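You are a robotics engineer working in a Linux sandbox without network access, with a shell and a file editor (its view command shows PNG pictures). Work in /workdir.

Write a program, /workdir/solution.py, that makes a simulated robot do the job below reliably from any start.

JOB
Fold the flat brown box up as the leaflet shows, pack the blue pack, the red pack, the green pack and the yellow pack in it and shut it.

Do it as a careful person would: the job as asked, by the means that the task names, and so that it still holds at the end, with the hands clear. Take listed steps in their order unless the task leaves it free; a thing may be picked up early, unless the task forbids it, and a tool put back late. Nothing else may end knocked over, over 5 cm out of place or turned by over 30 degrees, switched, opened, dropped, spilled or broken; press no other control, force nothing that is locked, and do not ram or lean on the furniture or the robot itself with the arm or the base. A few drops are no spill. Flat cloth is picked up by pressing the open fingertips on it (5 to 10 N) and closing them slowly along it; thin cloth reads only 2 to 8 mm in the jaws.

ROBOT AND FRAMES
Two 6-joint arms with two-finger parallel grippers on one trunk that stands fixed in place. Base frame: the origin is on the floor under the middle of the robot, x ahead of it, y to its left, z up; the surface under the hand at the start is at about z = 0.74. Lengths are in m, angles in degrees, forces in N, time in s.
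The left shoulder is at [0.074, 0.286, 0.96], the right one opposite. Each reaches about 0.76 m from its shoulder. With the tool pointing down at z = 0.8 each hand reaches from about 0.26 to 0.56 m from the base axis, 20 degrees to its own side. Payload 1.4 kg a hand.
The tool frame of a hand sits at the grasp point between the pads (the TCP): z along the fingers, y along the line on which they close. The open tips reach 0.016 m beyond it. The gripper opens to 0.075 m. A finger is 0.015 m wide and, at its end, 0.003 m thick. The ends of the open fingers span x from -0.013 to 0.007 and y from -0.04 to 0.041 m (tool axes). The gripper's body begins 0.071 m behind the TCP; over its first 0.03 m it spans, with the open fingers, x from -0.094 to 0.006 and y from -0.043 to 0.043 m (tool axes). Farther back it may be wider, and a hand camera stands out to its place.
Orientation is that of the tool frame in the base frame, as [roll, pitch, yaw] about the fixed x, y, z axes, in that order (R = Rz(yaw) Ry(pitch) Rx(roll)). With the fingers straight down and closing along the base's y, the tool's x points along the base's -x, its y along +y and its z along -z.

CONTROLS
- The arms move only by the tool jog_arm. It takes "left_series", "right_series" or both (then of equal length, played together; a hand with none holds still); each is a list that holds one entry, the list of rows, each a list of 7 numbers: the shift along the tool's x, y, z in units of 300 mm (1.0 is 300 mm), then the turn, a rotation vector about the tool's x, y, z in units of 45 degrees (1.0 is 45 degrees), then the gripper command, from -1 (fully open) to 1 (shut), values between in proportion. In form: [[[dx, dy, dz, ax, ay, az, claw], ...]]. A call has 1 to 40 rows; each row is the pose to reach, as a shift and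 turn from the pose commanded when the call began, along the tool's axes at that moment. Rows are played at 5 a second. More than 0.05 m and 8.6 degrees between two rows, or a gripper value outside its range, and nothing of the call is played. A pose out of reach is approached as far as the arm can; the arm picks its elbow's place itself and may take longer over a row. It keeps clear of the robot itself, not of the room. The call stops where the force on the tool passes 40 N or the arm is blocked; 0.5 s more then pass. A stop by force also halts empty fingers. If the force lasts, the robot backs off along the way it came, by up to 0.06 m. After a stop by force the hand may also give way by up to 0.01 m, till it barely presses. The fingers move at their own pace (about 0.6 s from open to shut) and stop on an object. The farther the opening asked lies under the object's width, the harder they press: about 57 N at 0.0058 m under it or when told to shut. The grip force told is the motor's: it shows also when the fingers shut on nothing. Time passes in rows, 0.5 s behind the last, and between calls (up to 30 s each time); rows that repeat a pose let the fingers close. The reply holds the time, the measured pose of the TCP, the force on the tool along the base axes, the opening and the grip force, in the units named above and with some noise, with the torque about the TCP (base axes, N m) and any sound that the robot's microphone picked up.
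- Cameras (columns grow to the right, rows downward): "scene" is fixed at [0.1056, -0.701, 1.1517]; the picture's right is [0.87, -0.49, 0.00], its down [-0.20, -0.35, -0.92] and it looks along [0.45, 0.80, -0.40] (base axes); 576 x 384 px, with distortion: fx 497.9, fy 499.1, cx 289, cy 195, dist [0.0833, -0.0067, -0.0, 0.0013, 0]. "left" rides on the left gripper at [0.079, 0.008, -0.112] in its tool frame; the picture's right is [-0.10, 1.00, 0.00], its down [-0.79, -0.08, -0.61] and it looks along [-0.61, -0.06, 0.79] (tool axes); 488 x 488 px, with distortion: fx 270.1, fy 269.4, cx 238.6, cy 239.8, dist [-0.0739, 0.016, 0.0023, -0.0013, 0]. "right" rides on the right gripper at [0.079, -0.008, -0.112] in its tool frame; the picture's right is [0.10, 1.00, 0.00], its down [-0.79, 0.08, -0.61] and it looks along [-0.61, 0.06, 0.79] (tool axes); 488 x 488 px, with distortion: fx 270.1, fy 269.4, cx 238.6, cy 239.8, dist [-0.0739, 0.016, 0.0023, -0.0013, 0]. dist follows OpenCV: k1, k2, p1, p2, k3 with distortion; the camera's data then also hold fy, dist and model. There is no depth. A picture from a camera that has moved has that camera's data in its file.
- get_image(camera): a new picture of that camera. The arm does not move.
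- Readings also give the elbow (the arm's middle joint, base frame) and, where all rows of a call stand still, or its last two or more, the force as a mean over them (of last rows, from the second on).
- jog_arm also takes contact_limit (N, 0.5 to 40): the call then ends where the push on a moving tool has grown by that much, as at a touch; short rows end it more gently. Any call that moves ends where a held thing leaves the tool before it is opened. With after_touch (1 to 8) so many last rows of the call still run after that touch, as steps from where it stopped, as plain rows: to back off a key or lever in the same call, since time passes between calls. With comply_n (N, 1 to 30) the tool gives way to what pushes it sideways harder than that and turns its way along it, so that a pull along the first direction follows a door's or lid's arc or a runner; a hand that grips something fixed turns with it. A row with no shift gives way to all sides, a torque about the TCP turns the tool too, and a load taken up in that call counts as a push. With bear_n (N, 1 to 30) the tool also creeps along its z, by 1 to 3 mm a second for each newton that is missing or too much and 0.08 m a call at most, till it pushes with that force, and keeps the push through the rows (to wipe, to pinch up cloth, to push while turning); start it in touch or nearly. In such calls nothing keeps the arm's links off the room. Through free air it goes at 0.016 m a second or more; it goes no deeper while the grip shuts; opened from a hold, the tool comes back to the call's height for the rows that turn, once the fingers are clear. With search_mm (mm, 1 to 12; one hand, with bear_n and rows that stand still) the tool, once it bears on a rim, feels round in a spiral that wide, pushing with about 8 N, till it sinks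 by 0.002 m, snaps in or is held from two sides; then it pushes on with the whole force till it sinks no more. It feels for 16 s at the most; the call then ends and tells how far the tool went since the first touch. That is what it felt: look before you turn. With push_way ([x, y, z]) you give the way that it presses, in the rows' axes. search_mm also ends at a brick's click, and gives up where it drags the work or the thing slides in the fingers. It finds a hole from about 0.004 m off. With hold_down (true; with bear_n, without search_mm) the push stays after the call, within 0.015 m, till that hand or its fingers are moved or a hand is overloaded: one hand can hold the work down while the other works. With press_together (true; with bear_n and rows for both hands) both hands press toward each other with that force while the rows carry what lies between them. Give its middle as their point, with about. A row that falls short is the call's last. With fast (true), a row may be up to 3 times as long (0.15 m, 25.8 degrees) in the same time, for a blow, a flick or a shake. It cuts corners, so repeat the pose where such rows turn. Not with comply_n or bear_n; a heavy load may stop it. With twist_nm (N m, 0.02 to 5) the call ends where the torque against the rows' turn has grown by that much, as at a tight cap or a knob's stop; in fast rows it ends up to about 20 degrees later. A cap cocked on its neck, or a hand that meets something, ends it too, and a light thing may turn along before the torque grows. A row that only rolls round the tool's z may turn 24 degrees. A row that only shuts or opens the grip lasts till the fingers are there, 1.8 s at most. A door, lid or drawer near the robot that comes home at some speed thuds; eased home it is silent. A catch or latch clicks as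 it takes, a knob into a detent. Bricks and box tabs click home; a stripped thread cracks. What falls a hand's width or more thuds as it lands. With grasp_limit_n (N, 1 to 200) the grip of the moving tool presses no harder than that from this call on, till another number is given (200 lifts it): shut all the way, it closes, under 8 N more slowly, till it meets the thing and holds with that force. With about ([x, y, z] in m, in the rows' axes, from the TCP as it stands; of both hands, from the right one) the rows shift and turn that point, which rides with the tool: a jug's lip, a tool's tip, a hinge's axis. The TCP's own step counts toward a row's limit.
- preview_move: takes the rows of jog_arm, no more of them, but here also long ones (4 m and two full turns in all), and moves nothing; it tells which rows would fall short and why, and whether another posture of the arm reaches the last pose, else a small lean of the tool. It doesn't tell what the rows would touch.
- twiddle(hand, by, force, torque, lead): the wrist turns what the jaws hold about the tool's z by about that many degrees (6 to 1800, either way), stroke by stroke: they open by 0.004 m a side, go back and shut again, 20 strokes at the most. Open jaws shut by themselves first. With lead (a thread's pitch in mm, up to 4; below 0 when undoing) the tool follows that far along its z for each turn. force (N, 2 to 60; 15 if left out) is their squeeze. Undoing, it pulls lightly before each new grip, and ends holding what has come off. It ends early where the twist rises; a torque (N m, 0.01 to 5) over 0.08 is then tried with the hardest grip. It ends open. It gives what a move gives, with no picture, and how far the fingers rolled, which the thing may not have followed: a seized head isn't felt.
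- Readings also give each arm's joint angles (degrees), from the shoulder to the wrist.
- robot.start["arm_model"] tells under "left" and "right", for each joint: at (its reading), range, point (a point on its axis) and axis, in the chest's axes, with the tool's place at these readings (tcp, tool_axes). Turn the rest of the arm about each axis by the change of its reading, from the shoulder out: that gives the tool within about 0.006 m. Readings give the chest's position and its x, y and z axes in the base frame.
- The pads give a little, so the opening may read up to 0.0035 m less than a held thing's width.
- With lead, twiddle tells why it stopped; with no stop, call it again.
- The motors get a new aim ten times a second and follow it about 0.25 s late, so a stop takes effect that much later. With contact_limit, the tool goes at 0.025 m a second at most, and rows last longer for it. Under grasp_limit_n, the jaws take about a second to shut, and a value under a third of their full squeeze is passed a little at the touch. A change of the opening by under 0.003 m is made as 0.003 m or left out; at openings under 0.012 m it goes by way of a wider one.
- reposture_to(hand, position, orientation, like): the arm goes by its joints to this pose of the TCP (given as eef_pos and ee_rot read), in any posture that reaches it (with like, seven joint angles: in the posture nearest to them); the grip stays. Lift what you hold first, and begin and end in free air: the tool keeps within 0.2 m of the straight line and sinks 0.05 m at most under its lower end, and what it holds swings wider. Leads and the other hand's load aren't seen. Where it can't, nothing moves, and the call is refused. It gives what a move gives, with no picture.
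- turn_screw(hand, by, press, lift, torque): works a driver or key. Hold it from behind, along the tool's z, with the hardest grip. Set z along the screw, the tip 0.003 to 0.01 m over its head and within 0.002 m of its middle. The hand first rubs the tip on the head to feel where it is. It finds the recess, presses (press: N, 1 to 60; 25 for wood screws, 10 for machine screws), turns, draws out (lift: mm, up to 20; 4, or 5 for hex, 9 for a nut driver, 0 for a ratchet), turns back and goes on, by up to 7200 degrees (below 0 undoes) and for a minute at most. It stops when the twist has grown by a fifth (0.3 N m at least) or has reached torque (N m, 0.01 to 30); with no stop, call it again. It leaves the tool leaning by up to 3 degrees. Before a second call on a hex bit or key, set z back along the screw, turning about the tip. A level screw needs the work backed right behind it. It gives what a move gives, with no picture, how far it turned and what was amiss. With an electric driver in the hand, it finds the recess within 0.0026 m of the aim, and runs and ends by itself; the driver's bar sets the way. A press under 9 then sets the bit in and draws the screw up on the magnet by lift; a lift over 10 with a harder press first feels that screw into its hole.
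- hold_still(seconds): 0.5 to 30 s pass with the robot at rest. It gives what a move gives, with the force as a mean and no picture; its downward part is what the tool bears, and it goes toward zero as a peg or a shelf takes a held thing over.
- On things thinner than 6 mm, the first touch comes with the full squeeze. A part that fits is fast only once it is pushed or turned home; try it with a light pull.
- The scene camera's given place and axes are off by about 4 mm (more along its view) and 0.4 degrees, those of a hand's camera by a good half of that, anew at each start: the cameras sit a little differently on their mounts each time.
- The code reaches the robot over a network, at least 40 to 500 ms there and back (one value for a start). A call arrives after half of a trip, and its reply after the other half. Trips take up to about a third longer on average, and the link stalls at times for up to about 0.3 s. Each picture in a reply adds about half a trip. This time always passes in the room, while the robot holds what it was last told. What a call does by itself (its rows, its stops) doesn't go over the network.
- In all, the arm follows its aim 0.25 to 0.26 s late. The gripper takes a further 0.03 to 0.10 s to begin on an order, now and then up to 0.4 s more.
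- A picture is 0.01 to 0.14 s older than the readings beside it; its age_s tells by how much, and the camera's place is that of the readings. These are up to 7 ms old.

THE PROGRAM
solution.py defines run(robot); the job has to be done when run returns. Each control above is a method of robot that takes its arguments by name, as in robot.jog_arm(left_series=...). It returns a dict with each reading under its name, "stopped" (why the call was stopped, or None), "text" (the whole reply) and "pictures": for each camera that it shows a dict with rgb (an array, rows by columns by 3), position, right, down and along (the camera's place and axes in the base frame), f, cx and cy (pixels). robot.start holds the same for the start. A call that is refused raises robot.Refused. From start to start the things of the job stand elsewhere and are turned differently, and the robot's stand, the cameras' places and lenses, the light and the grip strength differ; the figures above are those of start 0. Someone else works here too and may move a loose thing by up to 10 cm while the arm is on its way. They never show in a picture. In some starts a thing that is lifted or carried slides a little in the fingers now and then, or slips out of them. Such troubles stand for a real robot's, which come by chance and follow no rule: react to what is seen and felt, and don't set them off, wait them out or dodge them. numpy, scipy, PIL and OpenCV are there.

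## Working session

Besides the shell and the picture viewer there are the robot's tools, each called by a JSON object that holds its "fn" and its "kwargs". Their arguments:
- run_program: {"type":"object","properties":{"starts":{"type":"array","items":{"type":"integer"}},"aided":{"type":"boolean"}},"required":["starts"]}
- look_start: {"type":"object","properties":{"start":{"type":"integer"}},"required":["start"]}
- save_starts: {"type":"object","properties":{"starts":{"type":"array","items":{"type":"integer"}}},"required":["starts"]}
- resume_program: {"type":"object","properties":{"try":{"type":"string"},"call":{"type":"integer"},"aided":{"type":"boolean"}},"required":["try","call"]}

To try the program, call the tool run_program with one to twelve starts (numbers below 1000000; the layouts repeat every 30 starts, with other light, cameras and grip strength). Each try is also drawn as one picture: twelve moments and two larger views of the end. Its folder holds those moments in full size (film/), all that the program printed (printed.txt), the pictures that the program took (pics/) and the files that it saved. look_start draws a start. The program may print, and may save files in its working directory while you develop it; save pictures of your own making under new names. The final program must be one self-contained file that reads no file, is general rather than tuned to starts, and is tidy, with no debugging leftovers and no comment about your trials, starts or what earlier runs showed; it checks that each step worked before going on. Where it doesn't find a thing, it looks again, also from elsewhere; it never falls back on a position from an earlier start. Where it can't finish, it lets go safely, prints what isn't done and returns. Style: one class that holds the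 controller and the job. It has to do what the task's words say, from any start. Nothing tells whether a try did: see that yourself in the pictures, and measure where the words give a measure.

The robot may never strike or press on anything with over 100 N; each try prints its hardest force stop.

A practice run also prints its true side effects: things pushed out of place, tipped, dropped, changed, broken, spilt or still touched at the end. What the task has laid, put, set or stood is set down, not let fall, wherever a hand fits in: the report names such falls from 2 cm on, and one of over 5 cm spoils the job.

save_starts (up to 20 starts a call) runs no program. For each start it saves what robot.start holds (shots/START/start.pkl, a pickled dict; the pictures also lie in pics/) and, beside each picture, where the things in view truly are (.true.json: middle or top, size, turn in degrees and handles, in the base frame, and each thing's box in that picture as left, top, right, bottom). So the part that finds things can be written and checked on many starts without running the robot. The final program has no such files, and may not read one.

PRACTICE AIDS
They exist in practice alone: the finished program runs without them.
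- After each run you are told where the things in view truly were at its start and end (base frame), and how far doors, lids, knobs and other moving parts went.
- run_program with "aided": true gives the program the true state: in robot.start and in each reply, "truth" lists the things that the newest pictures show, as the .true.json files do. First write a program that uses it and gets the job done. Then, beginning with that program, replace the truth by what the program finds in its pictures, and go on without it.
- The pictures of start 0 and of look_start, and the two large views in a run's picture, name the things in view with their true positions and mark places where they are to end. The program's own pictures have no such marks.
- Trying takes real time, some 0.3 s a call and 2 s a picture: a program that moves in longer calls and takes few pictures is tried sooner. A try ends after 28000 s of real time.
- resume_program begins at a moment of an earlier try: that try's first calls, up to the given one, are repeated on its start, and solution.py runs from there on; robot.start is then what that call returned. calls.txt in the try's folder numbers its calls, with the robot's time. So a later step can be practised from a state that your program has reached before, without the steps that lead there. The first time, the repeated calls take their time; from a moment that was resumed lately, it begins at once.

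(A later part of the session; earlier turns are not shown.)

{"fn": "run_program", "kwargs": {"starts": [1,21,26,0,4,7,8,11], "aided": true}}

```text
start 1: the program ran to its end; ended at 1269 s after 594 calls; force stops 2, the hardest at 40 N; side effects: none; picture: runs/086_start1/film.png
truly, at the start (base frame, m): flat brown box middle [0.413, 0.143, 0.741], turned 153.0 degrees; blue pack middle [0.305, -0.24, 0.755], turned -100.0 degrees; flat brown box inside top [0.413, 0.141, 0.743], turned 153.0 degrees; red pack middle [0.537, -0.199, 0.754], turned 136.0 degrees; green pack middle [0.42, -0.195, 0.75], turned -67.0 degrees; yellow pack middle [0.577, 0.003, 0.749], turned -115.0 degrees; flat brown box right back ear middle [0.264, 0.111, 0.741], turned to 0.0 degrees (shut 90.0, open 0.0); flat brown box back wall middle [0.369, 0.057, 0.741], turned to -0.0 degrees (shut 90.0, open 0.0); flat brown box right lid wing middle [0.229, 0.022, 0.741], turned to 0.0 degrees (shut 90.0, open 0.0); flat brown box right side middle [0.307, 0.197, 0.741], turned to 0.0 degrees (shut 90.0, open 0.0); flat brown box lid middle [0.327, -0.025, 0.741], turned to 0.0 degrees (shut 90.0, open 0.0); flat brown box lid flap middle [0.287, -0.102, 0.741], turned to 0.0 degrees (shut 90.0, open 0.0); flat brown box left lid wing middle [0.423, -0.077, 0.741], turned to 0.0 degrees (shut 90.0, open 0.0); flat brown box left back ear middle [0.475, 0.003, 0.741], turned to 0.0 degrees (shut 90.0, open 0.0); flat brown box right front ear middle [0.353, 0.285, 0.741], turned to -0.0 degrees (shut 90.0, open 0.0); flat brown box front wall middle [0.458, 0.229, 0.741], turned to -0.0 degrees (shut 90.0, open 0.0)
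truly, at the end (base frame, m): flat brown box inside top [0.425, 0.181, 0.743], turned 0.0 degrees; flat brown box left back ear middle [0.354, 0.25, 0.764], turned to 89.4 degrees (shut 90.0, open 0.0); flat brown box back wall middle [0.425, 0.255, 0.764], turned to 87.4 degrees (shut 90.0, open 0.0); flat brown box left lid wing middle [0.336, 0.184, 0.766], turned to 100.2 degrees (shut 90.0, open 0.0); flat brown box lid middle [0.425, 0.187, 0.783], turned to 95.3 degrees (shut 90.0, open 0.0); flat brown box left side middle [0.329, 0.179, 0.764], turned to 90.2 degrees (shut 90.0, open 0.0); flat brown box wall top middle [0.426, 0.109, 0.787], turned to 77.7 degrees (shut 90.0, open 0.0); flat brown box right side middle [0.522, 0.18, 0.764], turned to 89.7 degrees (shut 90.0, open 0.0); flat brown box inner wall middle [0.426, 0.112, 0.766], turned to 101.2 degrees (shut 90.0, open 0.0); flat brown box front wall middle [0.426, 0.105, 0.764], turned to 89.5 degrees (shut 90.0, open 0.0)
truly, parts that move: flat brown box right back ear turns from 90 (shut) to 0 (open) degrees: 0 at the start, -39.5 to 152.6 on the way, 90.1 at the end; flat brown box back wall turns from 90 (shut) to 0 (open) degrees: -0 at the start, -0.1 to 90.6 on the way, 87.4 at the end; flat brown box right lid wing turns from 90 (shut) to 0 (open) degrees: 0 at the start, 0 to 172 on the way, 92.1 at the end; flat brown box right side turns from 90 (shut) to 0 (open) degrees: 0 at the start, 0 to 151.9 on the way, 89.7 at the end; flat brown box lid turns from 90 (shut) to 0 (open) degrees: 0 at the start, -0.2 to 95.3 on the way, 95.3 at the end; flat brown box lid flap turns from 90 (shut) to 0 (open) degrees: 0 at the start, 0 to 124.9 on the way, 84.4 at the end; flat brown box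 left lid wing turns from 90 (shut) to 0 (open) degrees: 0 at the start, 0 to 172 on the way, 100.2 at the end; flat brown box left back ear turns from 90 (shut) to 0 (open) degrees: 0 at the start, -35.6 to 155.5 on the way, 89.4 at the end

start 21: the program ran to its end; ended at 1392 s after 557 calls; force stops 1, the hardest at 40 N; side effects: none; picture: runs/086_start21/film.png
truly, at the start (base frame, m): flat brown box middle [0.527, 0.224, 0.741], turned 21.0 degrees; blue pack middle [0.302, -0.048, 0.755], turned 72.0 degrees; flat brown box inside top [0.527, 0.225, 0.743], turned 21.0 degrees; red pack middle [0.38, -0.142, 0.754], turned 9.0 degrees; green pack middle [0.496, -0.012, 0.75], turned -155.0 degrees; yellow pack middle [0.356, 0.045, 0.749], turned 78.0 degrees; flat brown box left side middle [0.416, 0.181, 0.741], turned to 0.0 degrees (shut 90.0, open 0.0); flat brown box left back ear middle [0.382, 0.271, 0.741], turned to 0.0 degrees (shut 90.0, open 0.0); flat brown box left front ear middle [0.452, 0.088, 0.741], turned to -0.0 degrees (shut 90.0, open 0.0); flat brown box left lid wing middle [0.357, 0.363, 0.741], turned to 0.0 degrees (shut 90.0, open 0.0); flat brown box front wall middle [0.562, 0.133, 0.741], turned to -0.0 degrees (shut 90.0, open 0.0); flat brown box back wall middle [0.493, 0.314, 0.741], turned to -0.0 degrees (shut 90.0, open 0.0); flat brown box wall top middle [0.572, 0.109, 0.741], turned to -0.0 degrees (shut 90.0, open 0.0); flat brown box inner wall middle [0.581, 0.086, 0.741], turned to 0.0 degrees (shut 90.0, open 0.0)
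truly, at the end (base frame, m): flat brown box inside top [0.421, 0.177, 0.743], turned -1.0 degrees; flat brown box left back ear middle [0.352, 0.248, 0.764], turned to 89.4 degrees (shut 90.0, open 0.0); flat brown box back wall middle [0.423, 0.25, 0.764], turned to 87.4 degrees (shut 90.0, open 0.0); flat brown box left lid wing middle [0.333, 0.182, 0.766], turned to 101.6 degrees (shut 90.0, open 0.0); flat brown box lid middle [0.422, 0.182, 0.783], turned to 95.2 degrees (shut 90.0, open 0.0); flat brown box left side middle [0.325, 0.177, 0.764], turned to 89.9 degrees (shut 90.0, open 0.0); flat brown box wall top middle [0.42, 0.104, 0.787], turned to 79.5 degrees (shut 90.0, open 0.0); flat brown box right side middle [0.518, 0.173, 0.764], turned to 89.7 degrees (shut 90.0, open 0.0); flat brown box inner wall middle [0.42, 0.108, 0.766], turned to 99.5 degrees (shut 90.0, open 0.0); flat brown box front wall middle [0.42, 0.101, 0.764], turned to 89.5 degrees (shut 90.0, open 0.0)
truly, parts that move: flat brown box left side turns from 90 (shut) to 0 (open) degrees: 0 at the start, 0 to 143.1 on the way, 89.9 at the end; flat brown box left back ear turns from 90 (shut) to 0 (open) degrees: 0 at the start, -15.9 to 157.9 on the way, 89.4 at the end; flat brown box left front ear turns from 90 (shut) to 0 (open) degrees: -0 at the start, -15.7 to 137.6 on the way, 89.6 at the end; flat brown box left lid wing turns from 90 (shut) to 0 (open) degrees: 0 at the start, 0 to 172 on the way, 101.6 at the end; flat brown box front wall turns from 90 (shut) to 0 (open) degrees: -0 at the start, -0.1 to 91.5 on the way, 89.5 at the end; flat brown box back wall turns from 90 (shut) to 0 (open) degrees: -0 at the start, -0.6 to 90.6 on the way, 87.4 at the end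; flat brown box wall top turns from 90 (shut) to 0 (open) degrees: -0 at the start, -0 to 81.4 on the way, 79.5 at the end; flat brown box inner wall turns from 90 (shut) to 0 (open) degrees: 0 at the start, 0 to 122.2 on the way, 99.5 at the end

start 26: the program ran to its end; ended at 1270 s after 575 calls; force stops 3, the hardest at 40 N; side effects: none; picture: runs/086_start26/film.png
truly, at the start (base frame, m): flat brown box middle [0.54, 0.18, 0.741], turned 30.0 degrees; blue pack middle [0.749, -0.097, 0.755], turned 84.0 degrees; flat brown box inside top [0.539, 0.182, 0.743], turned 30.0 degrees; red pack middle [0.411, -0.072, 0.754], turned -83.0 degrees; green pack middle [0.597, -0.142, 0.75], turned 157.0 degrees; yellow pack middle [0.66, -0.031, 0.749], turned -105.0 degrees; flat brown box left back ear middle [0.389, 0.205, 0.741], turned to 0.0 degrees (shut 90.0, open 0.0); flat brown box left lid wing middle [0.351, 0.293, 0.741], turned to 0.0 degrees (shut 90.0, open 0.0); flat brown box left side middle [0.436, 0.121, 0.741], turned to 0.0 degrees (shut 90.0, open 0.0); flat brown box back wall middle [0.492, 0.265, 0.741], turned to -0.0 degrees (shut 90.0, open 0.0); flat brown box lid middle [0.447, 0.344, 0.741], turned to -0.0 degrees (shut 90.0, open 0.0); flat brown box lid flap middle [0.404, 0.42, 0.741], turned to 0.0 degrees (shut 90.0, open 0.0); flat brown box left front ear middle [0.486, 0.035, 0.741], turned to -0.0 degrees (shut 90.0, open 0.0); flat brown box right back ear middle [0.596, 0.323, 0.741], turned to 0.0 degrees (shut 90.0, open 0.0); flat brown box front wall middle [0.588, 0.096, 0.741], turned to -0.0 degrees (shut 90.0, open 0.0); flat brown box right lid wing middle [0.54, 0.4, 0.741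], turned to 0.0 degrees (shut 90.0, open 0.0)
truly, at the end (base frame, m): flat brown box middle [0.422, 0.184, 0.741], turned 0.0 degrees; blue pack middle [0.749, -0.097, 0.755], turned 84.0 degrees; flat brown box inside top [0.422, 0.185, 0.743], turned 0.0 degrees; red pack middle [0.42, -0.183, 0.754], turned -114.0 degrees; green pack middle [0.568, -0.142, 0.75], turned 151.0 degrees; yellow pack middle [0.66, -0.031, 0.749], turned -105.0 degrees; flat brown box lid flap middle [0.423, 0.388, 0.881], turned to 66.2 degrees (shut 90.0, open 0.0); flat brown box left lid wing middle [0.334, 0.334, 0.832], turned to 101.0 degrees (shut 90.0, open 0.0); flat brown box lid middle [0.423, 0.343, 0.818], turned to 0.3 degrees (shut 90.0, open 0.0); flat brown box right lid wing middle [0.514, 0.333, 0.832], turned to 92.0 degrees (shut 90.0, open 0.0); flat brown box left back ear middle [0.352, 0.255, 0.764], turned to 89.1 degrees (shut 90.0, open 0.0); flat brown box back wall middle [0.423, 0.275, 0.757], turned to 41.6 degrees (shut 90.0, open 0.0); flat brown box left side middle [0.326, 0.184, 0.764], turned to 90.2 degrees (shut 90.0, open 0.0); flat brown box right back ear middle [0.494, 0.254, 0.764], turned to 89.3 degrees (shut 90.0, open 0.0); flat brown box wall top middle [0.422, 0.113, 0.787], turned to 79.0 degrees (shut 90.0, open 0.0); flat brown box right side middle [0.519, 0.183, 0.764], turned to 88.8 degrees (shut 90.0, open 0.0)
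truly, parts that move: flat brown box left back ear turns from 90 (shut) to 0 (open) degrees: 0 at the start, -25.9 to 156.6 on the way, 89.1 at the end; flat brown box left lid wing turns from 90 (shut) to 0 (open) degrees: 0 at the start, 0 to 172 on the way, 101 at the end; flat brown box left side turns from 90 (shut) to 0 (open) degrees: 0 at the start, 0 to 145.4 on the way, 90.2 at the end; flat brown box back wall turns from 90 (shut) to 0 (open) degrees: -0 at the start, -0.4 to 90.4 on the way, 41.6 at the end; flat brown box lid turns from 90 (shut) to 0 (open) degrees: -0 at the start, -0.2 to 0.3 on the way, 0.3 at the end; flat brown box lid flap turns from 90 (shut) to 0 (open) degrees: 0 at the start, 0 to 122.2 on the way, 66.2 at the end; flat brown box left front ear turns from 90 (shut) to 0 (open) degrees: -0 at the start, -25.9 to 139.2 on the way, 89.6 at the end; flat brown box right back ear turns from 90 (shut) to 0 (open) degrees: 0 at the start, -12 to 154.7 on the way, 89.3 at the end

start 0: the program ran to its end; ended at 1027 s after 505 calls; force stops 1, the hardest at 40 N; side effects: none; picture: runs/086_start0/film.png
truly, at the start (base frame, m): flat brown box middle [0.477, 0.073, 0.741], turned 33.0 degrees; blue pack middle [0.356, -0.255, 0.755], turned 114.0 degrees; flat brown box inside top [0.476, 0.074, 0.743], turned 33.0 degrees; red pack middle [0.493, -0.224, 0.754], turned -149.0 degrees; green pack middle [0.661, -0.146, 0.75], turned 54.0 degrees; yellow pack middle [0.743, -0.149, 0.749], turned -45.0 degrees; flat brown box left back ear middle [0.325, 0.089, 0.741], turned to 0.0 degrees (shut 90.0, open 0.0); flat brown box left side middle [0.377, 0.008, 0.741], turned to 0.0 degrees (shut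 90.0, open 0.0); flat brown box left lid wing middle [0.282, 0.175, 0.741], turned to 0.0 degrees (shut 90.0, open 0.0); flat brown box back wall middle [0.425, 0.154, 0.741], turned to -0.0 degrees (shut 90.0, open 0.0); flat brown box left front ear middle [0.431, -0.075, 0.741], turned to -0.0 degrees (shut 90.0, open 0.0); flat brown box lid middle [0.376, 0.231, 0.741], turned to -0.0 degrees (shut 90.0, open 0.0); flat brown box lid flap middle [0.329, 0.305, 0.741], turned to 0.0 degrees (shut 90.0, open 0.0); flat brown box front wall middle [0.53, -0.009, 0.741], turned to -0.0 degrees (shut 90.0, open 0.0); flat brown box wall top middle [0.544, -0.03, 0.741], turned to -0.0 degrees (shut 90.0, open 0.0); flat brown box inner wall middle [0.557, -0.052, 0.741], turned to 0.0 degrees (shut 90.0, open 0.0)
truly, at the end (base frame, m): flat brown box middle [0.424, 0.19, 0.741], turned -1.0 degrees; flat brown box inside top [0.424, 0.192, 0.743], turned -1.0 degrees; flat brown box left back ear middle [0.354, 0.262, 0.764], turned to 89.4 degrees (shut 90.0, open 0.0); flat brown box back wall middle [0.425, 0.265, 0.764], turned to 87.4 degrees (shut 90.0, open 0.0); flat brown box left lid wing middle [0.335, 0.196, 0.767], turned to 100.6 degrees (shut 90.0, open 0.0); flat brown box lid middle [0.424, 0.197, 0.784], turned to 94.7 degrees (shut 90.0, open 0.0); flat brown box left side middle [0.328, 0.191, 0.764], turned to 90.3 degrees (shut 90.0, open 0.0); flat brown box wall top middle [0.423, 0.119, 0.787], turned to 77.4 degrees (shut 90.0, open 0.0); flat brown box right side middle [0.521, 0.189, 0.764], turned to 89.7 degrees (shut 90.0, open 0.0); flat brown box inner wall middle [0.423, 0.123, 0.766], turned to 101.4 degrees (shut 90.0, open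 0.0); flat brown box front wall middle [0.423, 0.116, 0.764], turned to 89.5 degrees (shut 90.0, open 0.0)
truly, parts that move: flat brown box left back ear turns from 90 (shut) to 0 (open) degrees: 0 at the start, -35.3 to 155.9 on the way, 89.4 at the end; flat brown box left side turns from 90 (shut) to 0 (open) degrees: 0 at the start, 0 to 150.6 on the way, 90.3 at the end; flat brown box left lid wing turns from 90 (shut) to 0 (open) degrees: 0 at the start, 0 to 172 on the way, 100.6 at the end; flat brown box back wall turns from 90 (shut) to 0 (open) degrees: -0 at the start, -0.6 to 90.6 on the way, 87.4 at the end; flat brown box left front ear turns from 90 (shut) to 0 (open) degrees: -0 at the start, -34.7 to 142.6 on the way, 89.6 at the end; flat brown box lid turns from 90 (shut) to 0 (open) degrees: -0 at the start, -0.3 to 95 on the way, 94.7 at the end; flat brown box lid flap turns from 90 (shut) to 0 (open) degrees: 0 at the start, 0 to 125.2 on the way, 85 at the end; flat brown box front wall turns from 90 (shut) to 0 (open) degrees: -0 at the start, -0.1 to 91.2 on the way, 89.5 at the end

start 4: the program ran to its end; ended at 1924 s after 864 calls; force stops 1, the hardest at 40 N; side effects: none; picture: runs/086_start4/film.png
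truly, at the start (base frame, m): flat brown box middle [0.49, 0.014, 0.741], turned 0.0 degrees; blue pack middle [0.513, -0.313, 0.755], turned 86.0 degrees; flat brown box inside top [0.49, 0.016, 0.743], turned 0.0 degrees; red pack middle [0.619, -0.307, 0.754], turned 153.0 degrees; green pack middle [0.665, -0.182, 0.75], turned 29.0 degrees; yellow pack middle [0.378, -0.211, 0.749], turned -117.0 degrees; flat brown box left back ear middle [0.371, 0.11, 0.741], turned to 0.0 degrees (shut 90.0, open 0.0); flat brown box left side middle [0.371, 0.014, 0.741], turned to 0.0 degrees (shut 90.0, open 0.0); flat brown box left lid wing middle [0.38, 0.205, 0.741], turned to 0.0 degrees (shut 90.0, open 0.0); flat brown box left front ear middle [0.371, -0.085, 0.741], turned to -0.0 degrees (shut 90.0, open 0.0); flat brown box back wall middle [0.49, 0.111, 0.741], turned to -0.0 degrees (shut 90.0, open 0.0); flat brown box inner wall middle [0.49, -0.134, 0.741], turned to 0.0 degrees (shut 90.0, open 0.0); flat brown box wall top middle [0.49, -0.109, 0.741], turned to -0.0 degrees (shut 90.0, open 0.0); flat brown box lid middle [0.489, 0.202, 0.741], turned to 0.0 degrees (shut 90.0, open 0.0); flat brown box front wall middle [0.49, -0.083, 0.741], turned to -0.0 degrees (shut 90.0, open 0.0); flat brown box lid flap middle [0.489, 0.289, 0.741], turned to 0.0 degrees (shut 90.0, open 0.0)
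truly, at the end (base frame, m): flat brown box middle [0.434, 0.232, 0.742], turned -6.0 degrees; blue pack middle [0.513, -0.313, 0.755], turned 86.0 degrees; flat brown box inside top [0.434, 0.234, 0.743], turned -6.0 degrees; red pack middle [0.619, -0.307, 0.754], turned 153.0 degrees; green pack middle [0.665, -0.182, 0.75], turned 29.0 degrees; yellow pack middle [0.378, -0.211, 0.749], turned -117.0 degrees; flat brown box left back ear middle [0.361, 0.312, 0.771], turned to 86.7 degrees (shut 90.0, open 0.0); flat brown box left lid wing middle [0.344, 0.433, 0.742], turned to 0.2 degrees (shut 90.0, open 0.0); flat brown box left side middle [0.33, 0.242, 0.763], turned to 70.5 degrees (shut 90.0, open 0.0); flat brown box lid middle [0.452, 0.419, 0.742], turned to 0.0 degrees (shut 90.0, open 0.0); flat brown box back wall middle [0.443, 0.328, 0.742], turned to -0.0 degrees (shut 90.0, open 0.0); flat brown box lid flap middle [0.461, 0.506, 0.742], turned to 0.2 degrees (shut 90.0, open 0.0); flat brown box right back ear middle [0.515, 0.297, 0.767], turned to 85.3 degrees (shut 90.0, open 0.0); flat brown box left front ear middle [0.34, 0.15, 0.77], turned to 45.9 degrees (shut 90.0, open 0.0); flat brown box right lid wing middle [0.561, 0.411, 0.742], turned to 0.5 degrees (shut 90.0, open 0.0); flat brown box right side middle [0.533, 0.222, 0.764], turned to 82.4 degrees (shut 90.0, open 0.0)
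truly, parts that move: flat brown box left back ear turns from 90 (shut) to 0 (open) degrees: 0 at the start, -0.2 to 150.4 on the way, 86.7 at the end; flat brown box left side turns from 90 (shut) to 0 (open) degrees: 0 at the start, 0 to 134.2 on the way, 70.5 at the end; flat brown box left lid wing turns from 90 (shut) to 0 (open) degrees: 0 at the start, 0 to 0.2 on the way, 0.2 at the end; flat brown box left front ear turns from 90 (shut) to 0 (open) degrees: -0 at the start, -0.2 to 134.1 on the way, 45.9 at the end; flat brown box back wall turns from 90 (shut) to 0 (open) degrees: -0 at the start, -1.7 to 0.9 on the way, -0 at the end; flat brown box inner wall turns from 90 (shut) to 0 (open) degrees: 0 at the start, 0 to 113 on the way, 55.1 at the end; flat brown box wall top turns from 90 (shut) to 0 (open) degrees: -0 at the start, -7 to 43.8 on the way, 13.7 at the end; flat brown box lid turns from 90 (shut) to 0 (open) degrees: 0 at the start, -0.2 to 0.3 on the way, 0 at the end

start 7: the program ran to its end; ended at 1066 s after 524 calls; force stops 0; side effects: none; picture: runs/086_start7/film.png
truly, at the start (base frame, m): flat brown box middle [0.496, 0.138, 0.741], turned 12.0 degrees; blue pack middle [0.457, -0.263, 0.755], turned -102.0 degrees; flat brown box inside top [0.496, 0.14, 0.743], turned 12.0 degrees; red pack middle [0.354, -0.058, 0.754], turned -95.0 degrees; green pack middle [0.48, -0.12, 0.75], turned -158.0 degrees; yellow pack middle [0.365, -0.224, 0.749], turned 115.0 degrees; flat brown box left side middle [0.38, 0.114, 0.741], turned to 0.0 degrees (shut 90.0, open 0.0); flat brown box left front ear middle [0.4, 0.017, 0.741], turned to -0.0 degrees (shut 90.0, open 0.0); flat brown box left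 back ear middle [0.36, 0.208, 0.741], turned to 0.0 degrees (shut 90.0, open 0.0); flat brown box front wall middle [0.516, 0.044, 0.741], turned to -0.0 degrees (shut 90.0, open 0.0); flat brown box back wall middle [0.477, 0.233, 0.741], turned to -0.0 degrees (shut 90.0, open 0.0); flat brown box wall top middle [0.521, 0.018, 0.741], turned to -0.0 degrees (shut 90.0, open 0.0); flat brown box left lid wing middle [0.35, 0.303, 0.741], turned to 0.0 degrees (shut 90.0, open 0.0); flat brown box inner wall middle [0.527, -0.007, 0.741], turned to 0.0 degrees (shut 90.0, open 0.0); flat brown box lid middle [0.458, 0.323, 0.741], turned to 0.0 degrees (shut 90.0, open 0.0); flat brown box right side middle [0.613, 0.163, 0.741], turned to 0.0 degrees (shut 90.0, open 0.0)
truly, at the end (base frame, m): flat brown box middle [0.426, 0.183, 0.741], turned -2.0 degrees; flat brown box inside top [0.426, 0.184, 0.743], turned -2.0 degrees; flat brown box left back ear middle [0.357, 0.256, 0.764], turned to 89.4 degrees (shut 90.0, open 0.0); flat brown box back wall middle [0.428, 0.258, 0.764], turned to 87.4 degrees (shut 90.0, open 0.0); flat brown box left lid wing middle [0.337, 0.191, 0.766], turned to 100.8 degrees (shut 90.0, open 0.0); flat brown box left side middle [0.329, 0.186, 0.764], turned to 89.7 degrees (shut 90.0, open 0.0); flat brown box lid middle [0.426, 0.19, 0.783], turned to 95.3 degrees (shut 90.0, open 0.0); flat brown box wall top middle [0.423, 0.112, 0.787], turned to 82.2 degrees (shut 90.0, open 0.0); flat brown box right side middle [0.522, 0.179, 0.764], turned to 89.7 degrees (shut 90.0, open 0.0); flat brown box inner wall middle [0.423, 0.115, 0.765], turned to 96.8 degrees (shut 90.0, open 0.0); flat brown box front wall middle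 [0.423, 0.108, 0.764], turned to 89.4 degrees (shut 90.0, open 0.0)
truly, parts that move: flat brown box left side turns from 90 (shut) to 0 (open) degrees: 0 at the start, 0 to 148.2 on the way, 89.7 at the end; flat brown box left front ear turns from 90 (shut) to 0 (open) degrees: -0 at the start, -27.8 to 140.8 on the way, 89.6 at the end; flat brown box left back ear turns from 90 (shut) to 0 (open) degrees: 0 at the start, -27.9 to 156 on the way, 89.4 at the end; flat brown box front wall turns from 90 (shut) to 0 (open) degrees: -0 at the start, -0.1 to 92 on the way, 89.4 at the end; flat brown box back wall turns from 90 (shut) to 0 (open) degrees: -0 at the start, -0.5 to 90.6 on the way, 87.4 at the end; flat brown box wall top turns from 90 (shut) to 0 (open) degrees: -0 at the start, -0 to 84.3 on the way, 82.2 at the end; flat brown box left lid wing turns from 90 (shut) to 0 (open) degrees: 0 at the start, 0 to 172 on the way, 100.8 at the end; flat brown box inner wall turns from 90 (shut) to 0 (open) degrees: 0 at the start, -0.1 to 123.4 on the way, 96.8 at the end

start 8: the program ran to its end; ended at 1141 s after 558 calls; force stops 0; side effects: none; picture: runs/086_start8/film.png
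truly, at the start (base frame, m): flat brown box middle [0.431, 0.177, 0.741], turned -7.0 degrees; blue pack middle [0.692, -0.058, 0.755], turned 73.0 degrees; flat brown box inside top [0.431, 0.179, 0.743], turned -7.0 degrees; red pack middle [0.499, -0.067, 0.754], turned 61.0 degrees; green pack middle [0.526, -0.176, 0.75], turned -70.0 degrees; yellow pack middle [0.348, -0.219, 0.749], turned 70.0 degrees; flat brown box left side middle [0.312, 0.191, 0.741], turned to 0.0 degrees (shut 90.0, open 0.0); flat brown box left front ear middle [0.301, 0.093, 0.741], turned to -0.0 degrees (shut 90.0, open 0.0); flat brown box left back ear middle [0.324, 0.287, 0.741], turned to 0.0 degrees (shut 90.0, open 0.0); flat brown box front wall middle [0.419, 0.081, 0.741], turned to -0.0 degrees (shut 90.0, open 0.0); flat brown box wall top middle [0.416, 0.055, 0.741], turned to -0.0 degrees (shut 90.0, open 0.0); flat brown box inner wall middle [0.413, 0.03, 0.741], turned to 0.0 degrees (shut 90.0, open 0.0); flat brown box back wall middle [0.442, 0.273, 0.741], turned to -0.0 degrees (shut 90.0, open 0.0); flat brown box left lid wing middle [0.345, 0.38, 0.741], turned to 0.0 degrees (shut 90.0, open 0.0); flat brown box right side middle [0.549, 0.163, 0.741], turned to 0.0 degrees (shut 90.0, open 0.0); flat brown box right front ear middle [0.537, 0.064, 0.741], turned to -0.0 degrees (shut 90.0, open 0.0)
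truly, at the end (base frame, m): flat brown box inside top [0.431, 0.181, 0.743], turned -1.0 degrees; flat brown box left back ear middle [0.36, 0.251, 0.764], turned to 89.4 degrees (shut 90.0, open 0.0); flat brown box back wall middle [0.431, 0.254, 0.764], turned to 87.5 degrees (shut 90.0, open 0.0); flat brown box left lid wing middle [0.342, 0.185, 0.766], turned to 100.7 degrees (shut 90.0, open 0.0); flat brown box lid middle [0.431, 0.186, 0.783], turned to 95.3 degrees (shut 90.0, open 0.0); flat brown box left side middle [0.334, 0.18, 0.764], turned to 89.7 degrees (shut 90.0, open 0.0); flat brown box wall top middle [0.43, 0.108, 0.787], turned to 77.9 degrees (shut 90.0, open 0.0); flat brown box right side middle [0.527, 0.178, 0.764], turned to 89.7 degrees (shut 90.0, open 0.0); flat brown box inner wall middle [0.43, 0.112, 0.766], turned to 101.0 degrees (shut 90.0, open 0.0); flat brown box front wall middle [0.43, 0.105, 0.764], turned to 89.5 degrees (shut 90.0, open 0.0)
truly, parts that move: flat brown box left side turns from 90 (shut) to 0 (open) degrees: 0 at the start, 0 to 149.4 on the way, 89.7 at the end; flat brown box left front ear turns from 90 (shut) to 0 (open) degrees: -0 at the start, -29.9 to 135.3 on the way, 89.6 at the end; flat brown box left back ear turns from 90 (shut) to 0 (open) degrees: 0 at the start, -30.3 to 156 on the way, 89.4 at the end; flat brown box front wall turns from 90 (shut) to 0 (open) degrees: -0 at the start, -0.1 to 91.1 on the way, 89.5 at the end; flat brown box wall top turns from 90 (shut) to 0 (open) degrees: -0 at the start, -0 to 79.9 on the way, 77.9 at the end; flat brown box inner wall turns from 90 (shut) to 0 (open) degrees: 0 at the start, 0 to 124.1 on the way, 101 at the end; flat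 brown box back wall turns from 90 (shut) to 0 (open) degrees: -0 at the start, -0.3 to 90.6 on the way, 87.5 at the end; flat brown box left lid wing turns from 90 (shut) to 0 (open) degrees: 0 at the start, 0 to 172 on the way, 100.7 at the end

start 11: the program ran to its end; ended at 1186 s after 601 calls; force stops 0; side effects: none; picture: runs/086_start11/film.png
truly, at the start (base frame, m): flat brown box middle [0.495, 0.164, 0.741], turned -13.0 degrees; blue pack middle [0.504, -0.141, 0.755], turned -175.0 degrees; flat brown box inside top [0.495, 0.165, 0.743], turned -13.0 degrees; red pack middle [0.362, -0.148, 0.754], turned -110.0 degrees; green pack middle [0.621, -0.147, 0.75], turned 86.0 degrees; yellow pack middle [0.575, -0.061, 0.749], turned -12.0 degrees; flat brown box left side middle [0.379, 0.19, 0.741], turned to 0.0 degrees (shut 90.0, open 0.0); flat brown box left front ear middle [0.357, 0.093, 0.741], turned to -0.0 degrees (shut 90.0, open 0.0); flat brown box left back ear middle [0.4, 0.284, 0.741], turned to 0.0 degrees (shut 90.0, open 0.0); flat brown box front wall middle [0.474, 0.069, 0.741], turned to -0.0 degrees (shut 90.0, open 0.0); flat brown box wall top middle [0.468, 0.044, 0.741], turned to -0.0 degrees (shut 90.0, open 0.0); flat brown box inner wall middle [0.462, 0.019, 0.741], turned to 0.0 degrees (shut 90.0, open 0.0); flat brown box back wall middle [0.516, 0.258, 0.741], turned to -0.0 degrees (shut 90.0, open 0.0); flat brown box left lid wing middle [0.431, 0.374, 0.741], turned to 0.0 degrees (shut 90.0, open 0.0); flat brown box right side middle [0.611, 0.137, 0.741], turned to 0.0 degrees (shut 90.0, open 0.0); flat brown box lid middle [0.537, 0.347, 0.741], turned to 0.0 degrees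 (shut 90.0, open 0.0)
truly, at the end (base frame, m): flat brown box middle [0.434, 0.184, 0.741], turned -3.0 degrees; flat brown box left back ear middle [0.366, 0.259, 0.764], turned to 89.4 degrees (shut 90.0, open 0.0); flat brown box back wall middle [0.437, 0.26, 0.764], turned to 87.4 degrees (shut 90.0, open 0.0); flat brown box left lid wing middle [0.345, 0.193, 0.767], turned to 101.1 degrees (shut 90.0, open 0.0); flat brown box left side middle [0.337, 0.189, 0.764], turned to 89.7 degrees (shut 90.0, open 0.0); flat brown box lid middle [0.434, 0.191, 0.784], turned to 95.0 degrees (shut 90.0, open 0.0); flat brown box wall top middle [0.431, 0.114, 0.787], turned to 78.4 degrees (shut 90.0, open 0.0); flat brown box inner wall middle [0.431, 0.117, 0.766], turned to 100.5 degrees (shut 90.0, open 0.0); flat brown box right side middle [0.53, 0.18, 0.764], turned to 89.7 degrees (shut 90.0, open 0.0); flat brown box front wall middle [0.43, 0.11, 0.764], turned to 89.5 degrees (shut 90.0, open 0.0)
truly, parts that move: flat brown box left side turns from 90 (shut) to 0 (open) degrees: 0 at the start, 0 to 146.6 on the way, 89.7 at the end; flat brown box left front ear turns from 90 (shut) to 0 (open) degrees: -0 at the start, -23.2 to 136.2 on the way, 89.6 at the end; flat brown box left back ear turns from 90 (shut) to 0 (open) degrees: 0 at the start, -23.5 to 152.3 on the way, 89.4 at the end; flat brown box front wall turns from 90 (shut) to 0 (open) degrees: -0 at the start, -0.1 to 95 on the way, 89.5 at the end; flat brown box wall top turns from 90 (shut) to 0 (open) degrees: -0 at the start, -0 to 80.5 on the way, 78.4 at the end; flat brown box inner wall turns from 90 (shut) to 0 (open) degrees: 0 at the start, 0 to 120.2 on the way, 100.5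 at the end; flat brown box back wall turns from 90 (shut) to 0 (open) degrees: -0 at the start, -0.3 to 90.6 on the way, 87.4 at the end; flat brown box left lid wing turns from 90 (shut) to 0 (open) degrees: 0 at the start, 0 to 172 on the way, 101.1 at the end
```

```bash
cd /workdir; ./s 086 'TROUBLE|Interrupted|Not done|swung' 130 16; ./t 086_start26 'pack the blue' 40 170
```

```text
## runs/086_start0
 swung 6 7.1
 swung 8 8.8
 TROUBLE 66 a move was cut short: stopped in row 25 (left hand): the arm was blocked (hand on something outside); the commanded po
 swung 89 6.3
 swung 120 10.4
 swung 128 12.5
 swung 138 6.3
 swung 169 7.9
 swung 176 8.0
 swung 184 7.9
 swung 187 9.3
 swung 228 9.4
 swung 230 10.9
 swung 234 11.0
 swung 276 9.6
 TROUBLE 285 a move was cut short: stopped in row 25 (left hand): the force on the tool passed its limit at 40 N (the readings are
## runs/086_start1
 swung 6 8.4
 swung 21 6.8
 swung 30 6.6
 TROUBLE 32 a move was cut short: stopped in row 25 (left hand): the arm was blocked; the commanded pose is now the measured one
 swung 37 8.0
 TROUBLE 46 a move was cut short: stopped in row 17 (left hand): the force on the tool passed its limit at 40 N (the readings are 
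 swung 51 6.4
 swung 113 6.1
 TROUBLE 115 a move was cut short: stopped in row 25 (left hand): the arm was blocked (hand on something outside); the commanded p
 TROUBLE 129 a move was cut short: stopped in row 15 (left hand): the force on the tool passed its limit at 40 N (the readings are
 swung 134 9.0
 swung 173 10.5
 swung 180 9.3
 swung 224 10.1
 swung 231 9.3
 swung 247 8.7
## runs/086_start11
 swung 6 12.3
 swung 11 8.1
 swung 15 6.5
 swung 24 6.5
 swung 62 6.8
 swung 107 6.3
 swung 156 10.8
 swung 164 6.7
 swung 196 9.8
 swung 203 11.4
 swung 232 13.1
 swung 253 6.0
 swung 262 6.7
 swung 272 7.7
 swung 278 10.1
 swung 282 11.0
## runs/086_start21
 swung 8 10.3
 swung 21 8.6
 TROUBLE 32 a move was cut short: stopped in row 2 (left hand): the force on the tool passed its limit at 40 N (the readings are f
 swung 37 10.5
 swung 128 7.7
 swung 167 7.0
 swung 174 9.1
 swung 208 8.2
 swung 217 8.5
 swung 227 11.0
 swung 244 7.8
 swung 263 7.4
 swung 269 10.8
 swung 273 9.5
 swung 312 8.4
 swung 398 7.7
## runs/086_start26
 swung 6 11.1
 swung 21 8.8
 swung 129 7.2
 swung 145 10.0
 swung 153 9.7
 swung 161 8.4
 swung 191 8.6
 swung 209 6.2
 swung 216 7.1
 swung 226 7.2
 swung 263 6.5
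 swung 265 6.5
 swung 267 10.2
 swung 269 10.7
 swung 273 12.6
 swung 277 11.7
## runs/086_start4
 swung 6 8.7
 swung 8 6.4
 swung 21 7.2
 TROUBLE 91 a move was cut short: stopped in row 2 (left hand): the force on the tool passed its limit at 40 N (the readings are f
 swung 137 8.1
 swung 153 6.3
 swung 169 10.0
 swung 209 6.8
 swung 216 10.2
 swung 235 10.5
 swung 261 6.3
 swung 276 9.9
 swung 280 10.2
 swung 285 6.1
 TROUBLE 299 the inner wall is stuck on the ears
 swung 307 7.5
## runs/086_start7
 swung 6 9.4
 swung 8 10.1
 swung 21 6.6
 swung 33 7.4
 swung 60 6.1
 swung 128 9.9
 swung 136 8.9
 swung 143 6.1
 swung 182 9.6
 swung 190 6.5
 swung 192 8.5
 swung 201 8.6
 swung 211 10.2
 swung 254 10.1
 swung 258 9.8
 swung 262 13.0
## runs/086_start8
 swung 2 10.2
 swung 6 11.3
 swung 8 10.5
 swung 69 6.9
 swung 117 8.3
 swung 133 11.5
 swung 141 10.0
 swung 148 6.6
 swung 171 6.4
 swung 178 10.2
 swung 194 10.1
 swung 196 8.4
 swung 210 13.6
 swung 213 10.5
 swung 231 6.3
 swung 253 6.1
===== pack the blue pack
 460 blue miss 0.56 [0.7625 -0.1101] 81 0.031 ('true', [0.749, -0.097, 0.755], 84.0, 0, 'err', array([13.5, -13.1]))
 TROUBLE 460 the blue pack is out of reach
on pack 464 r tip [296.7 -327.4 -2.8] err [-19.4 -4.2 -33.8] F [-2. -2. 10.] w 3.7 N 0.1
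dragged 465 r tip [190. -351.9 -8. ] err [-29. -5.3 -39. ] F [3. 1. 2.] w 3.9 N 0.1
 466 true 0.422 0.184 0 LF 66 LLW 101 LBE 89 RLW 92 BW 42 LS 90 RBE 89 FW 90 WT 79
 471 blue miss 0.42 [0.7697 -0.11 ] 83 0.031 ('true', [0.749, -0.097, 0.755], 84.0, 0, 'err', array([20.7, -13. ]))
 TROUBLE 471 the blue pack is out of reach
 swung 472 8.4
on pack 475 r tip [299.9 -327.1 -2.3] err [-17.8 -3.3 -33.3] F [-0. 0. 7.] w 3.7 N 0.1
dragged 476 r tip [192. -350.9 -7.9] err [-28.5 -3.8 -38.9] F [3. 1. 1.] w 3.9 N 0.0
 477 true 0.422 0.184 0 LF 66 LLW 101 LBE 89 RLW 92 BW 42 LS 90 RBE 89 FW 90 WT 79
 TROUBLE 482 a move was cut short: stopped in row 9 (right hand): the force on the tool passed its limit at 40 N
 swung 485 6.4
 488 blue miss 0.4 [0.7684 -0.1104] 83 0.031 ('true', [0.749, -0.097, 0.755], 84.0, 0, 'err', array([19.4, -13.4]))
 TROUBLE 488 the blue pack is out of reach
 swung 489 9.7
on pack 492 r tip [298.9 -326.7 -2.6] err [-18.7 -3.2 -33.6] F [-2. -1. 10.] w 3.7 N 0.1
dragged 493 r tip [191.1 -350.2 -7.9] err [-29.2 -3.5 -38.9] F [3. 0. 1.] w 3.9 N 0.0
 494 true 0.422 0.184 0 LF 66 LLW 101 LBE 89 RLW 92 BW 42 LS 90 RBE 89 FW 90 WT 79
 499 blue miss 0.37 [0.7706 -0.1102] 83 0.031 ('true', [0.749, -0.097, 0.755], 84.0, 0, 'err', array([21.6, -13.2]))
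 TROUBLE 499 the blue pack is out of reach
 swung 500 8.2
 TROUBLE 503 a move was cut short: stopped in row 9 (right hand): the force on the tool passed its limit at 40 N
Interrupted, as the blue pack is not in the box.
 swung 512 8.4
on pack 513 r tip [299.1 -328.2 -3.2] err [-19.6 -3.6 -34.2] F [-1. -0. 10.] w 3.7 N 0.1
dragged 514 r tip [192.5 -351.5 -8.1] err [-28.9 -3.7 -39.1] F [2. 1. 2.] w 3.9 N 0.1
 515 true 0.422 0.184 0 LF 66 LLW 101 LBE 89 RLW 92 BW 42 LS 90 RBE 89 FW 90 WT 79
on pack 520 r tip [293.6 -327.6 -3.6] err [-20. -4.7 -34.6] F [-2. -1. 10.] w 1.6 N 0.1
dragged 521 r tip [185.9 -350.9 -8.6] err [-30.5 -4.5 -39.6] F [3. 2. 3.] w 1.6 N 0.1
 522 true 0.422 0.184 0 LF 66 LLW 101 LBE 89 RLW 92 BW 42 LS 90 RBE 89 FW 90 WT 79
on pack 527 r tip [295.2 -328. -3.3] err [-20.1 -4.4 -34.3] F [-4. -2. 8.] w 4.4 N 0.1
dragged 528 r tip [189.2 -352.1 -7.8] err [-28.9 -5.1 -38.8] F [4. 1. 1.] w 4.4 N 0.1
 529 true 0.422 0.184 0 LF 66 LLW 101 LBE 89 RLW 92 BW 42 LS 90 RBE 89 FW 90 WT 79
 534 blue miss 0.46 [0.768 -0.1106] 83 0.031 ('true', [0.749, -0.097, 0.755], 84.0, 0, 'err', array([19. , -13.6]))
 TROUBLE 534 the blue pack is out of reach
 swung 535 7.0
 TROUBLE 538 a move was cut short: stopped in row 8 (right hand): the force on the tool passed its limit at 40 N
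on pack 544 r tip [295.3 -325.7 -3.2] err [-19. -3.3 -34.2] F [-2. -2. 10.] w 3.7 N 0.1
```

```bash
cd /workdir; ./t 086_start4 'lock the front' 75 140 'roll|^ est'
```

```text
===== lock the front wall
 swung 235 10.5
gripped 238 l tip [-99.7 1.4 18. ] err [0. 0. 0.] F [0. 1. 2.] w 2.2 N 32.5
slid 239 l tip [-98.7 0.6 19.1] err [0. 0. 0.] F [0. -1. -1.] w 2.2 N 32.0
 242 true 0.426 0.296 0 LFE 75 LS 76 LBE 88 RFE 76 RS 72 RBE 87
gripped 247 l tip [95.3 0.9 20.3] err [0. 0. 0.] F [2. -1. 5.] w 2.2 N 32.2
slid 248 l tip [94.9 0.8 19.9] err [0. 0. 0.] F [-2. -1. 2.] w 2.2 N 32.0
 251 true 0.424 0.297 0 LFE 75 LS 76 LBE 88 RFE 75 RS 83 RBE 87
top 256 l tip [-20.8 -128.9 12.8] err [1.2 -7.4 -6.4] F [1. -7. 24.] w 50.9 N 8.8
 257 true 0.424 0.297 0 LFE 75 IW 42 WT 12 LS 76 LBE 88 RFE 75 RS 83 RBE 86
 260 true 0.424 0.299 0 LFE 75 IW 20 WT 7 LS 76 LBE 88 RFE 75 RS 83 RBE 86
 swung 261 6.3
gripped 264 l tip [-99.4 0.2 17.5] err [0. 0. 0.] F [-0. -0. 3.] w 2.2 N 31.5
slid 265 l tip [-88.2 -106.3 20.3] err [0. 0. 0.] F [-1. 2. -1.] w 2.2 N 31.8
 268 true 0.432 0.193 0 LFE 75 IW 20 WT 7 LS 76 LBE 88 RFE 75 RS 82 RBE 86
 swung 276 9.9
 swung 280 10.2
pinned 281 l tip [-17.4 23.9 2. ] err [-5.4 -1.1 -5. ] F [-3. 1. 23.] w 39.7 N 0.2
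unrefined 282 r tip [-55.3 -85.2 107.7] err [0. 0. 0.] F [-1. -1. -0.] w 49.9 N 0.1
refined 284 r tip [-55.4 -84.5 106.3] err [0. 0. 0.] F [-1. -1. -0.] w 49.9 N 0.1
 284 true 0.432 0.193 0 LFE 75 IW 20 WT 7 LS 76 LBE 88 RFE 75 RS 82 RBE 86
 swung 285 6.1
down 286 r tip [-53.7 -184.1 3.8] err [0. 0. 0.] F [-1. -1. 0.] w 3.5 N 0.1
lifted 287 r tip [-47. -84.3 63.7] err [4. -1.9 -0.3] F [-0. -4. 2.] w 50.6 N 0.0
 288 true 0.432 0.193 0 LFE 88 IW 32 WT 15 FW 84 LS 72 LBE 88 RFE 88 RS 77 RBE 86
 TROUBLE 299 the inner wall is stuck on the ears
 306 true 0.417 0.203 -5 LFE 77 IW 54 WT 10 FW 53 LS 76 LBE 88 RFE 82 RS 82 RBE 86
 swung 307 7.5
gripped 310 l tip [-98.1 0.2 18.9] err [0. 0. 0.] F [0. 0. 4.] w 2.2 N 31.8
slid 311 l tip [-99.3 1. 18.8] err [0. 0. 0.] F [0. 0. 0.] w 2.2 N 31.8
 314 true 0.416 0.203 -5 LFE 76 IW 54 WT 10 FW 51 LS 76 LBE 88 RFE 81 RS 82 RBE 86
 swung 315 8.0
gripped 319 l tip [-100.1 1.2 17.3] err [0. 0. 0.] F [0. 1. 3.] w 2.2 N 31.2
slid 320 l tip [-82.4 -19.2 19.3] err [0. 0. 0.] F [-1. 1. 0.] w 2.2 N 30.7
 323 true 0.430 0.189 0 LFE 76 IW 54 WT 10 FW 50 LS 76 LBE 88 RFE 81 RS 82 RBE 86
pinned 325 l tip [-20.3 24.7 1. ] err [-8.3 -0.3 -6. ] F [-3. 0. 24.] w 39.7 N 0.0
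unrefined 326 r tip [-55.3 -84.2 108.1] err [0. 0. 0.] F [-1. -1. 0.] w 49.6 N 0.0
refined 328 r tip [-58.2 -82.8 108. ] err [0. 0. 0.] F [-1. -1. 0.] w 49.6 N 0.0
 328 true 0.430 0.189 0 LFE 76 IW 54 WT 10 FW 50 LS 76 LBE 88 RFE 81 RS 82 RBE 86
lifted 330 r tip [-50.1 -39. 63.9] err [0.9 4.5 5.7] F [-1. -5. 0.] w 74.9 N 1.7
 331 true 0.430 0.189 0 LFE 96 IW 52 WT 10 FW 90 LS 73 LBE 88 RFE 91 RS 80 RBE 86
squeezed 337 r tip [-60.1 -70.2 20.4] err [-9.1 1.3 1.4] F [-1. -2. 6.] w 5.4 N 48.3
 338 true 0.431 0.189 0 LFE 90 IW 15 WT -7 FW 90 LS 61 LBE 88 RFE 90 RS 77 RBE 86
MARK 338 squeezed t 763.7
chosen 8 55 340 l tip [69.5 59.2 110. ] err [-4.3 -0.3 -0.8] F [-3. 0. 0.] w 40.0 N 0.0
 342 true 0.431 0.189 0 LFE 90 IW 15 WT -7 FW 90 LS 61 LBE 88 RFE 90 RS 77 RBE 86
press 343 l tip [43.2 -45.4 85.2] err [-11.8 27.6 34.2] F [-3. 2. 32.] w 17.6 N 0.0
eased 345 r tip [-70.3 -58.4 6.1] err [-11.4 -14.2 -12.9] F [0. -1. 10.] w 37.4 N 7.0
press 19 346 l tip [45.3 -47.1 55.6] err [-9.6 25.9 4.6] F [-2. 2. 25.] w 17.9 N 0.1
press 22 347 l tip [43.7 -45.9 53.5] err [-11.3 27.1 2.5] F [-2. 1. 26.] w 17.9 N 0.0
press 25 348 l tip [42.4 -45.6 49.3] err [-12.6 27.4 -1.7] F [-1. 1. 28.] w 17.9 N 0.0
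press 28 349 l tip [41.5 -45.2 46.8] err [-13.5 27.8 -4.2] F [-1. 1. 30.] w 17.9 N 0.0
press 31 350 l tip [41.2 -45.3 45.5] err [-13.8 27.7 -5.5] F [-1. 1. 32.] w 17.9 N 0.0
 call 355 None ['left hand out of reach, approached as far as the arm can: row 15 (row 15: the arm would meet the other arm; short by 0.006 
 TROUBLE 355 a move was cut short: out of reach
 363 true 0.432 0.194 -2 LFE 75 IW 55 FW 52 LS 71 LBE 88 RFE 77 RS 76 RBE 86
 swung 364 6.8
gripped 368 l tip [-99.4 1.6 17.3] err [0. 0. 0.] F [-0. 0. 2.] w 2.2 N 32.5
slid 369 l tip [-97.7 0.1 20. ] err [0. 0. 0.] F [-1. 0. -1.] w 2.2 N 32.2
 372 true 0.432 0.191 -2 LFE 76 IW 55 FW 50 LS 76 LBE 88 RFE 76 RS 76 RBE 86
gripped 377 l tip [95.4 0.8 18.5] err [0. 0. 0.] F [-1. -0. 2.] w 2.2 N 32.8
slid 378 l tip [94.9 1.1 19.3] err [0. 0. 0.] F [-2. 1. -0.] w 2.2 N 32.2
 381 true 0.430 0.192 -2 LFE 76 IW 55 FW 50 LS 76 LBE 88 RFE 81 RS 82 RBE 86
 swung 382 6.5
pinned 383 l tip [-18.7 24.8 1.1] err [-6.7 -0.2 -5.9] F [-2. 0. 24.] w 39.7 N 0.1
unrefined 384 r tip [-56.4 -86.1 108.1] err [0. 0. 0.] F [-1. -1. -0.] w 49.9 N 0.1
refined 386 r tip [-57.2 -86.1 107.5] err [0. 0. 0.] F [-1. -1. -0.] w 49.9 N 0.1
 386 true 0.430 0.191 -2 LFE 76 IW 55 FW 50 LS 76 LBE 88 RFE 81 RS 82 RBE 86
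down 388 r tip [-54.5 -185.1 2.8] err [0. 0. 0.] F [-0. -1. 1.] w 3.5 N 0.0
lifted 389 r tip [-49.5 -79.7 65.1] err [1.5 2.8 1. ] F [-0. -2. 0.] w 50.2 N 0.0
 390 true 0.430 0.191 -2 LFE 83 IW 68 FW 71 LS 72 LBE 88 RFE 85 RS 80 RBE 86
 TROUBLE 400 the inner wall is stuck on the ears
 407 true 0.406 0.179 -3 LFE 77 IW 59 FW 53 LS 76 LBE 87 RFE 82 RS 82 RBE 86
 swung 408 7.4
gripped 411 l tip [-98.9 2.5 17.2] err [0. 0. 0.] F [0. -1. 4.] w 2.2 N 32.2
```

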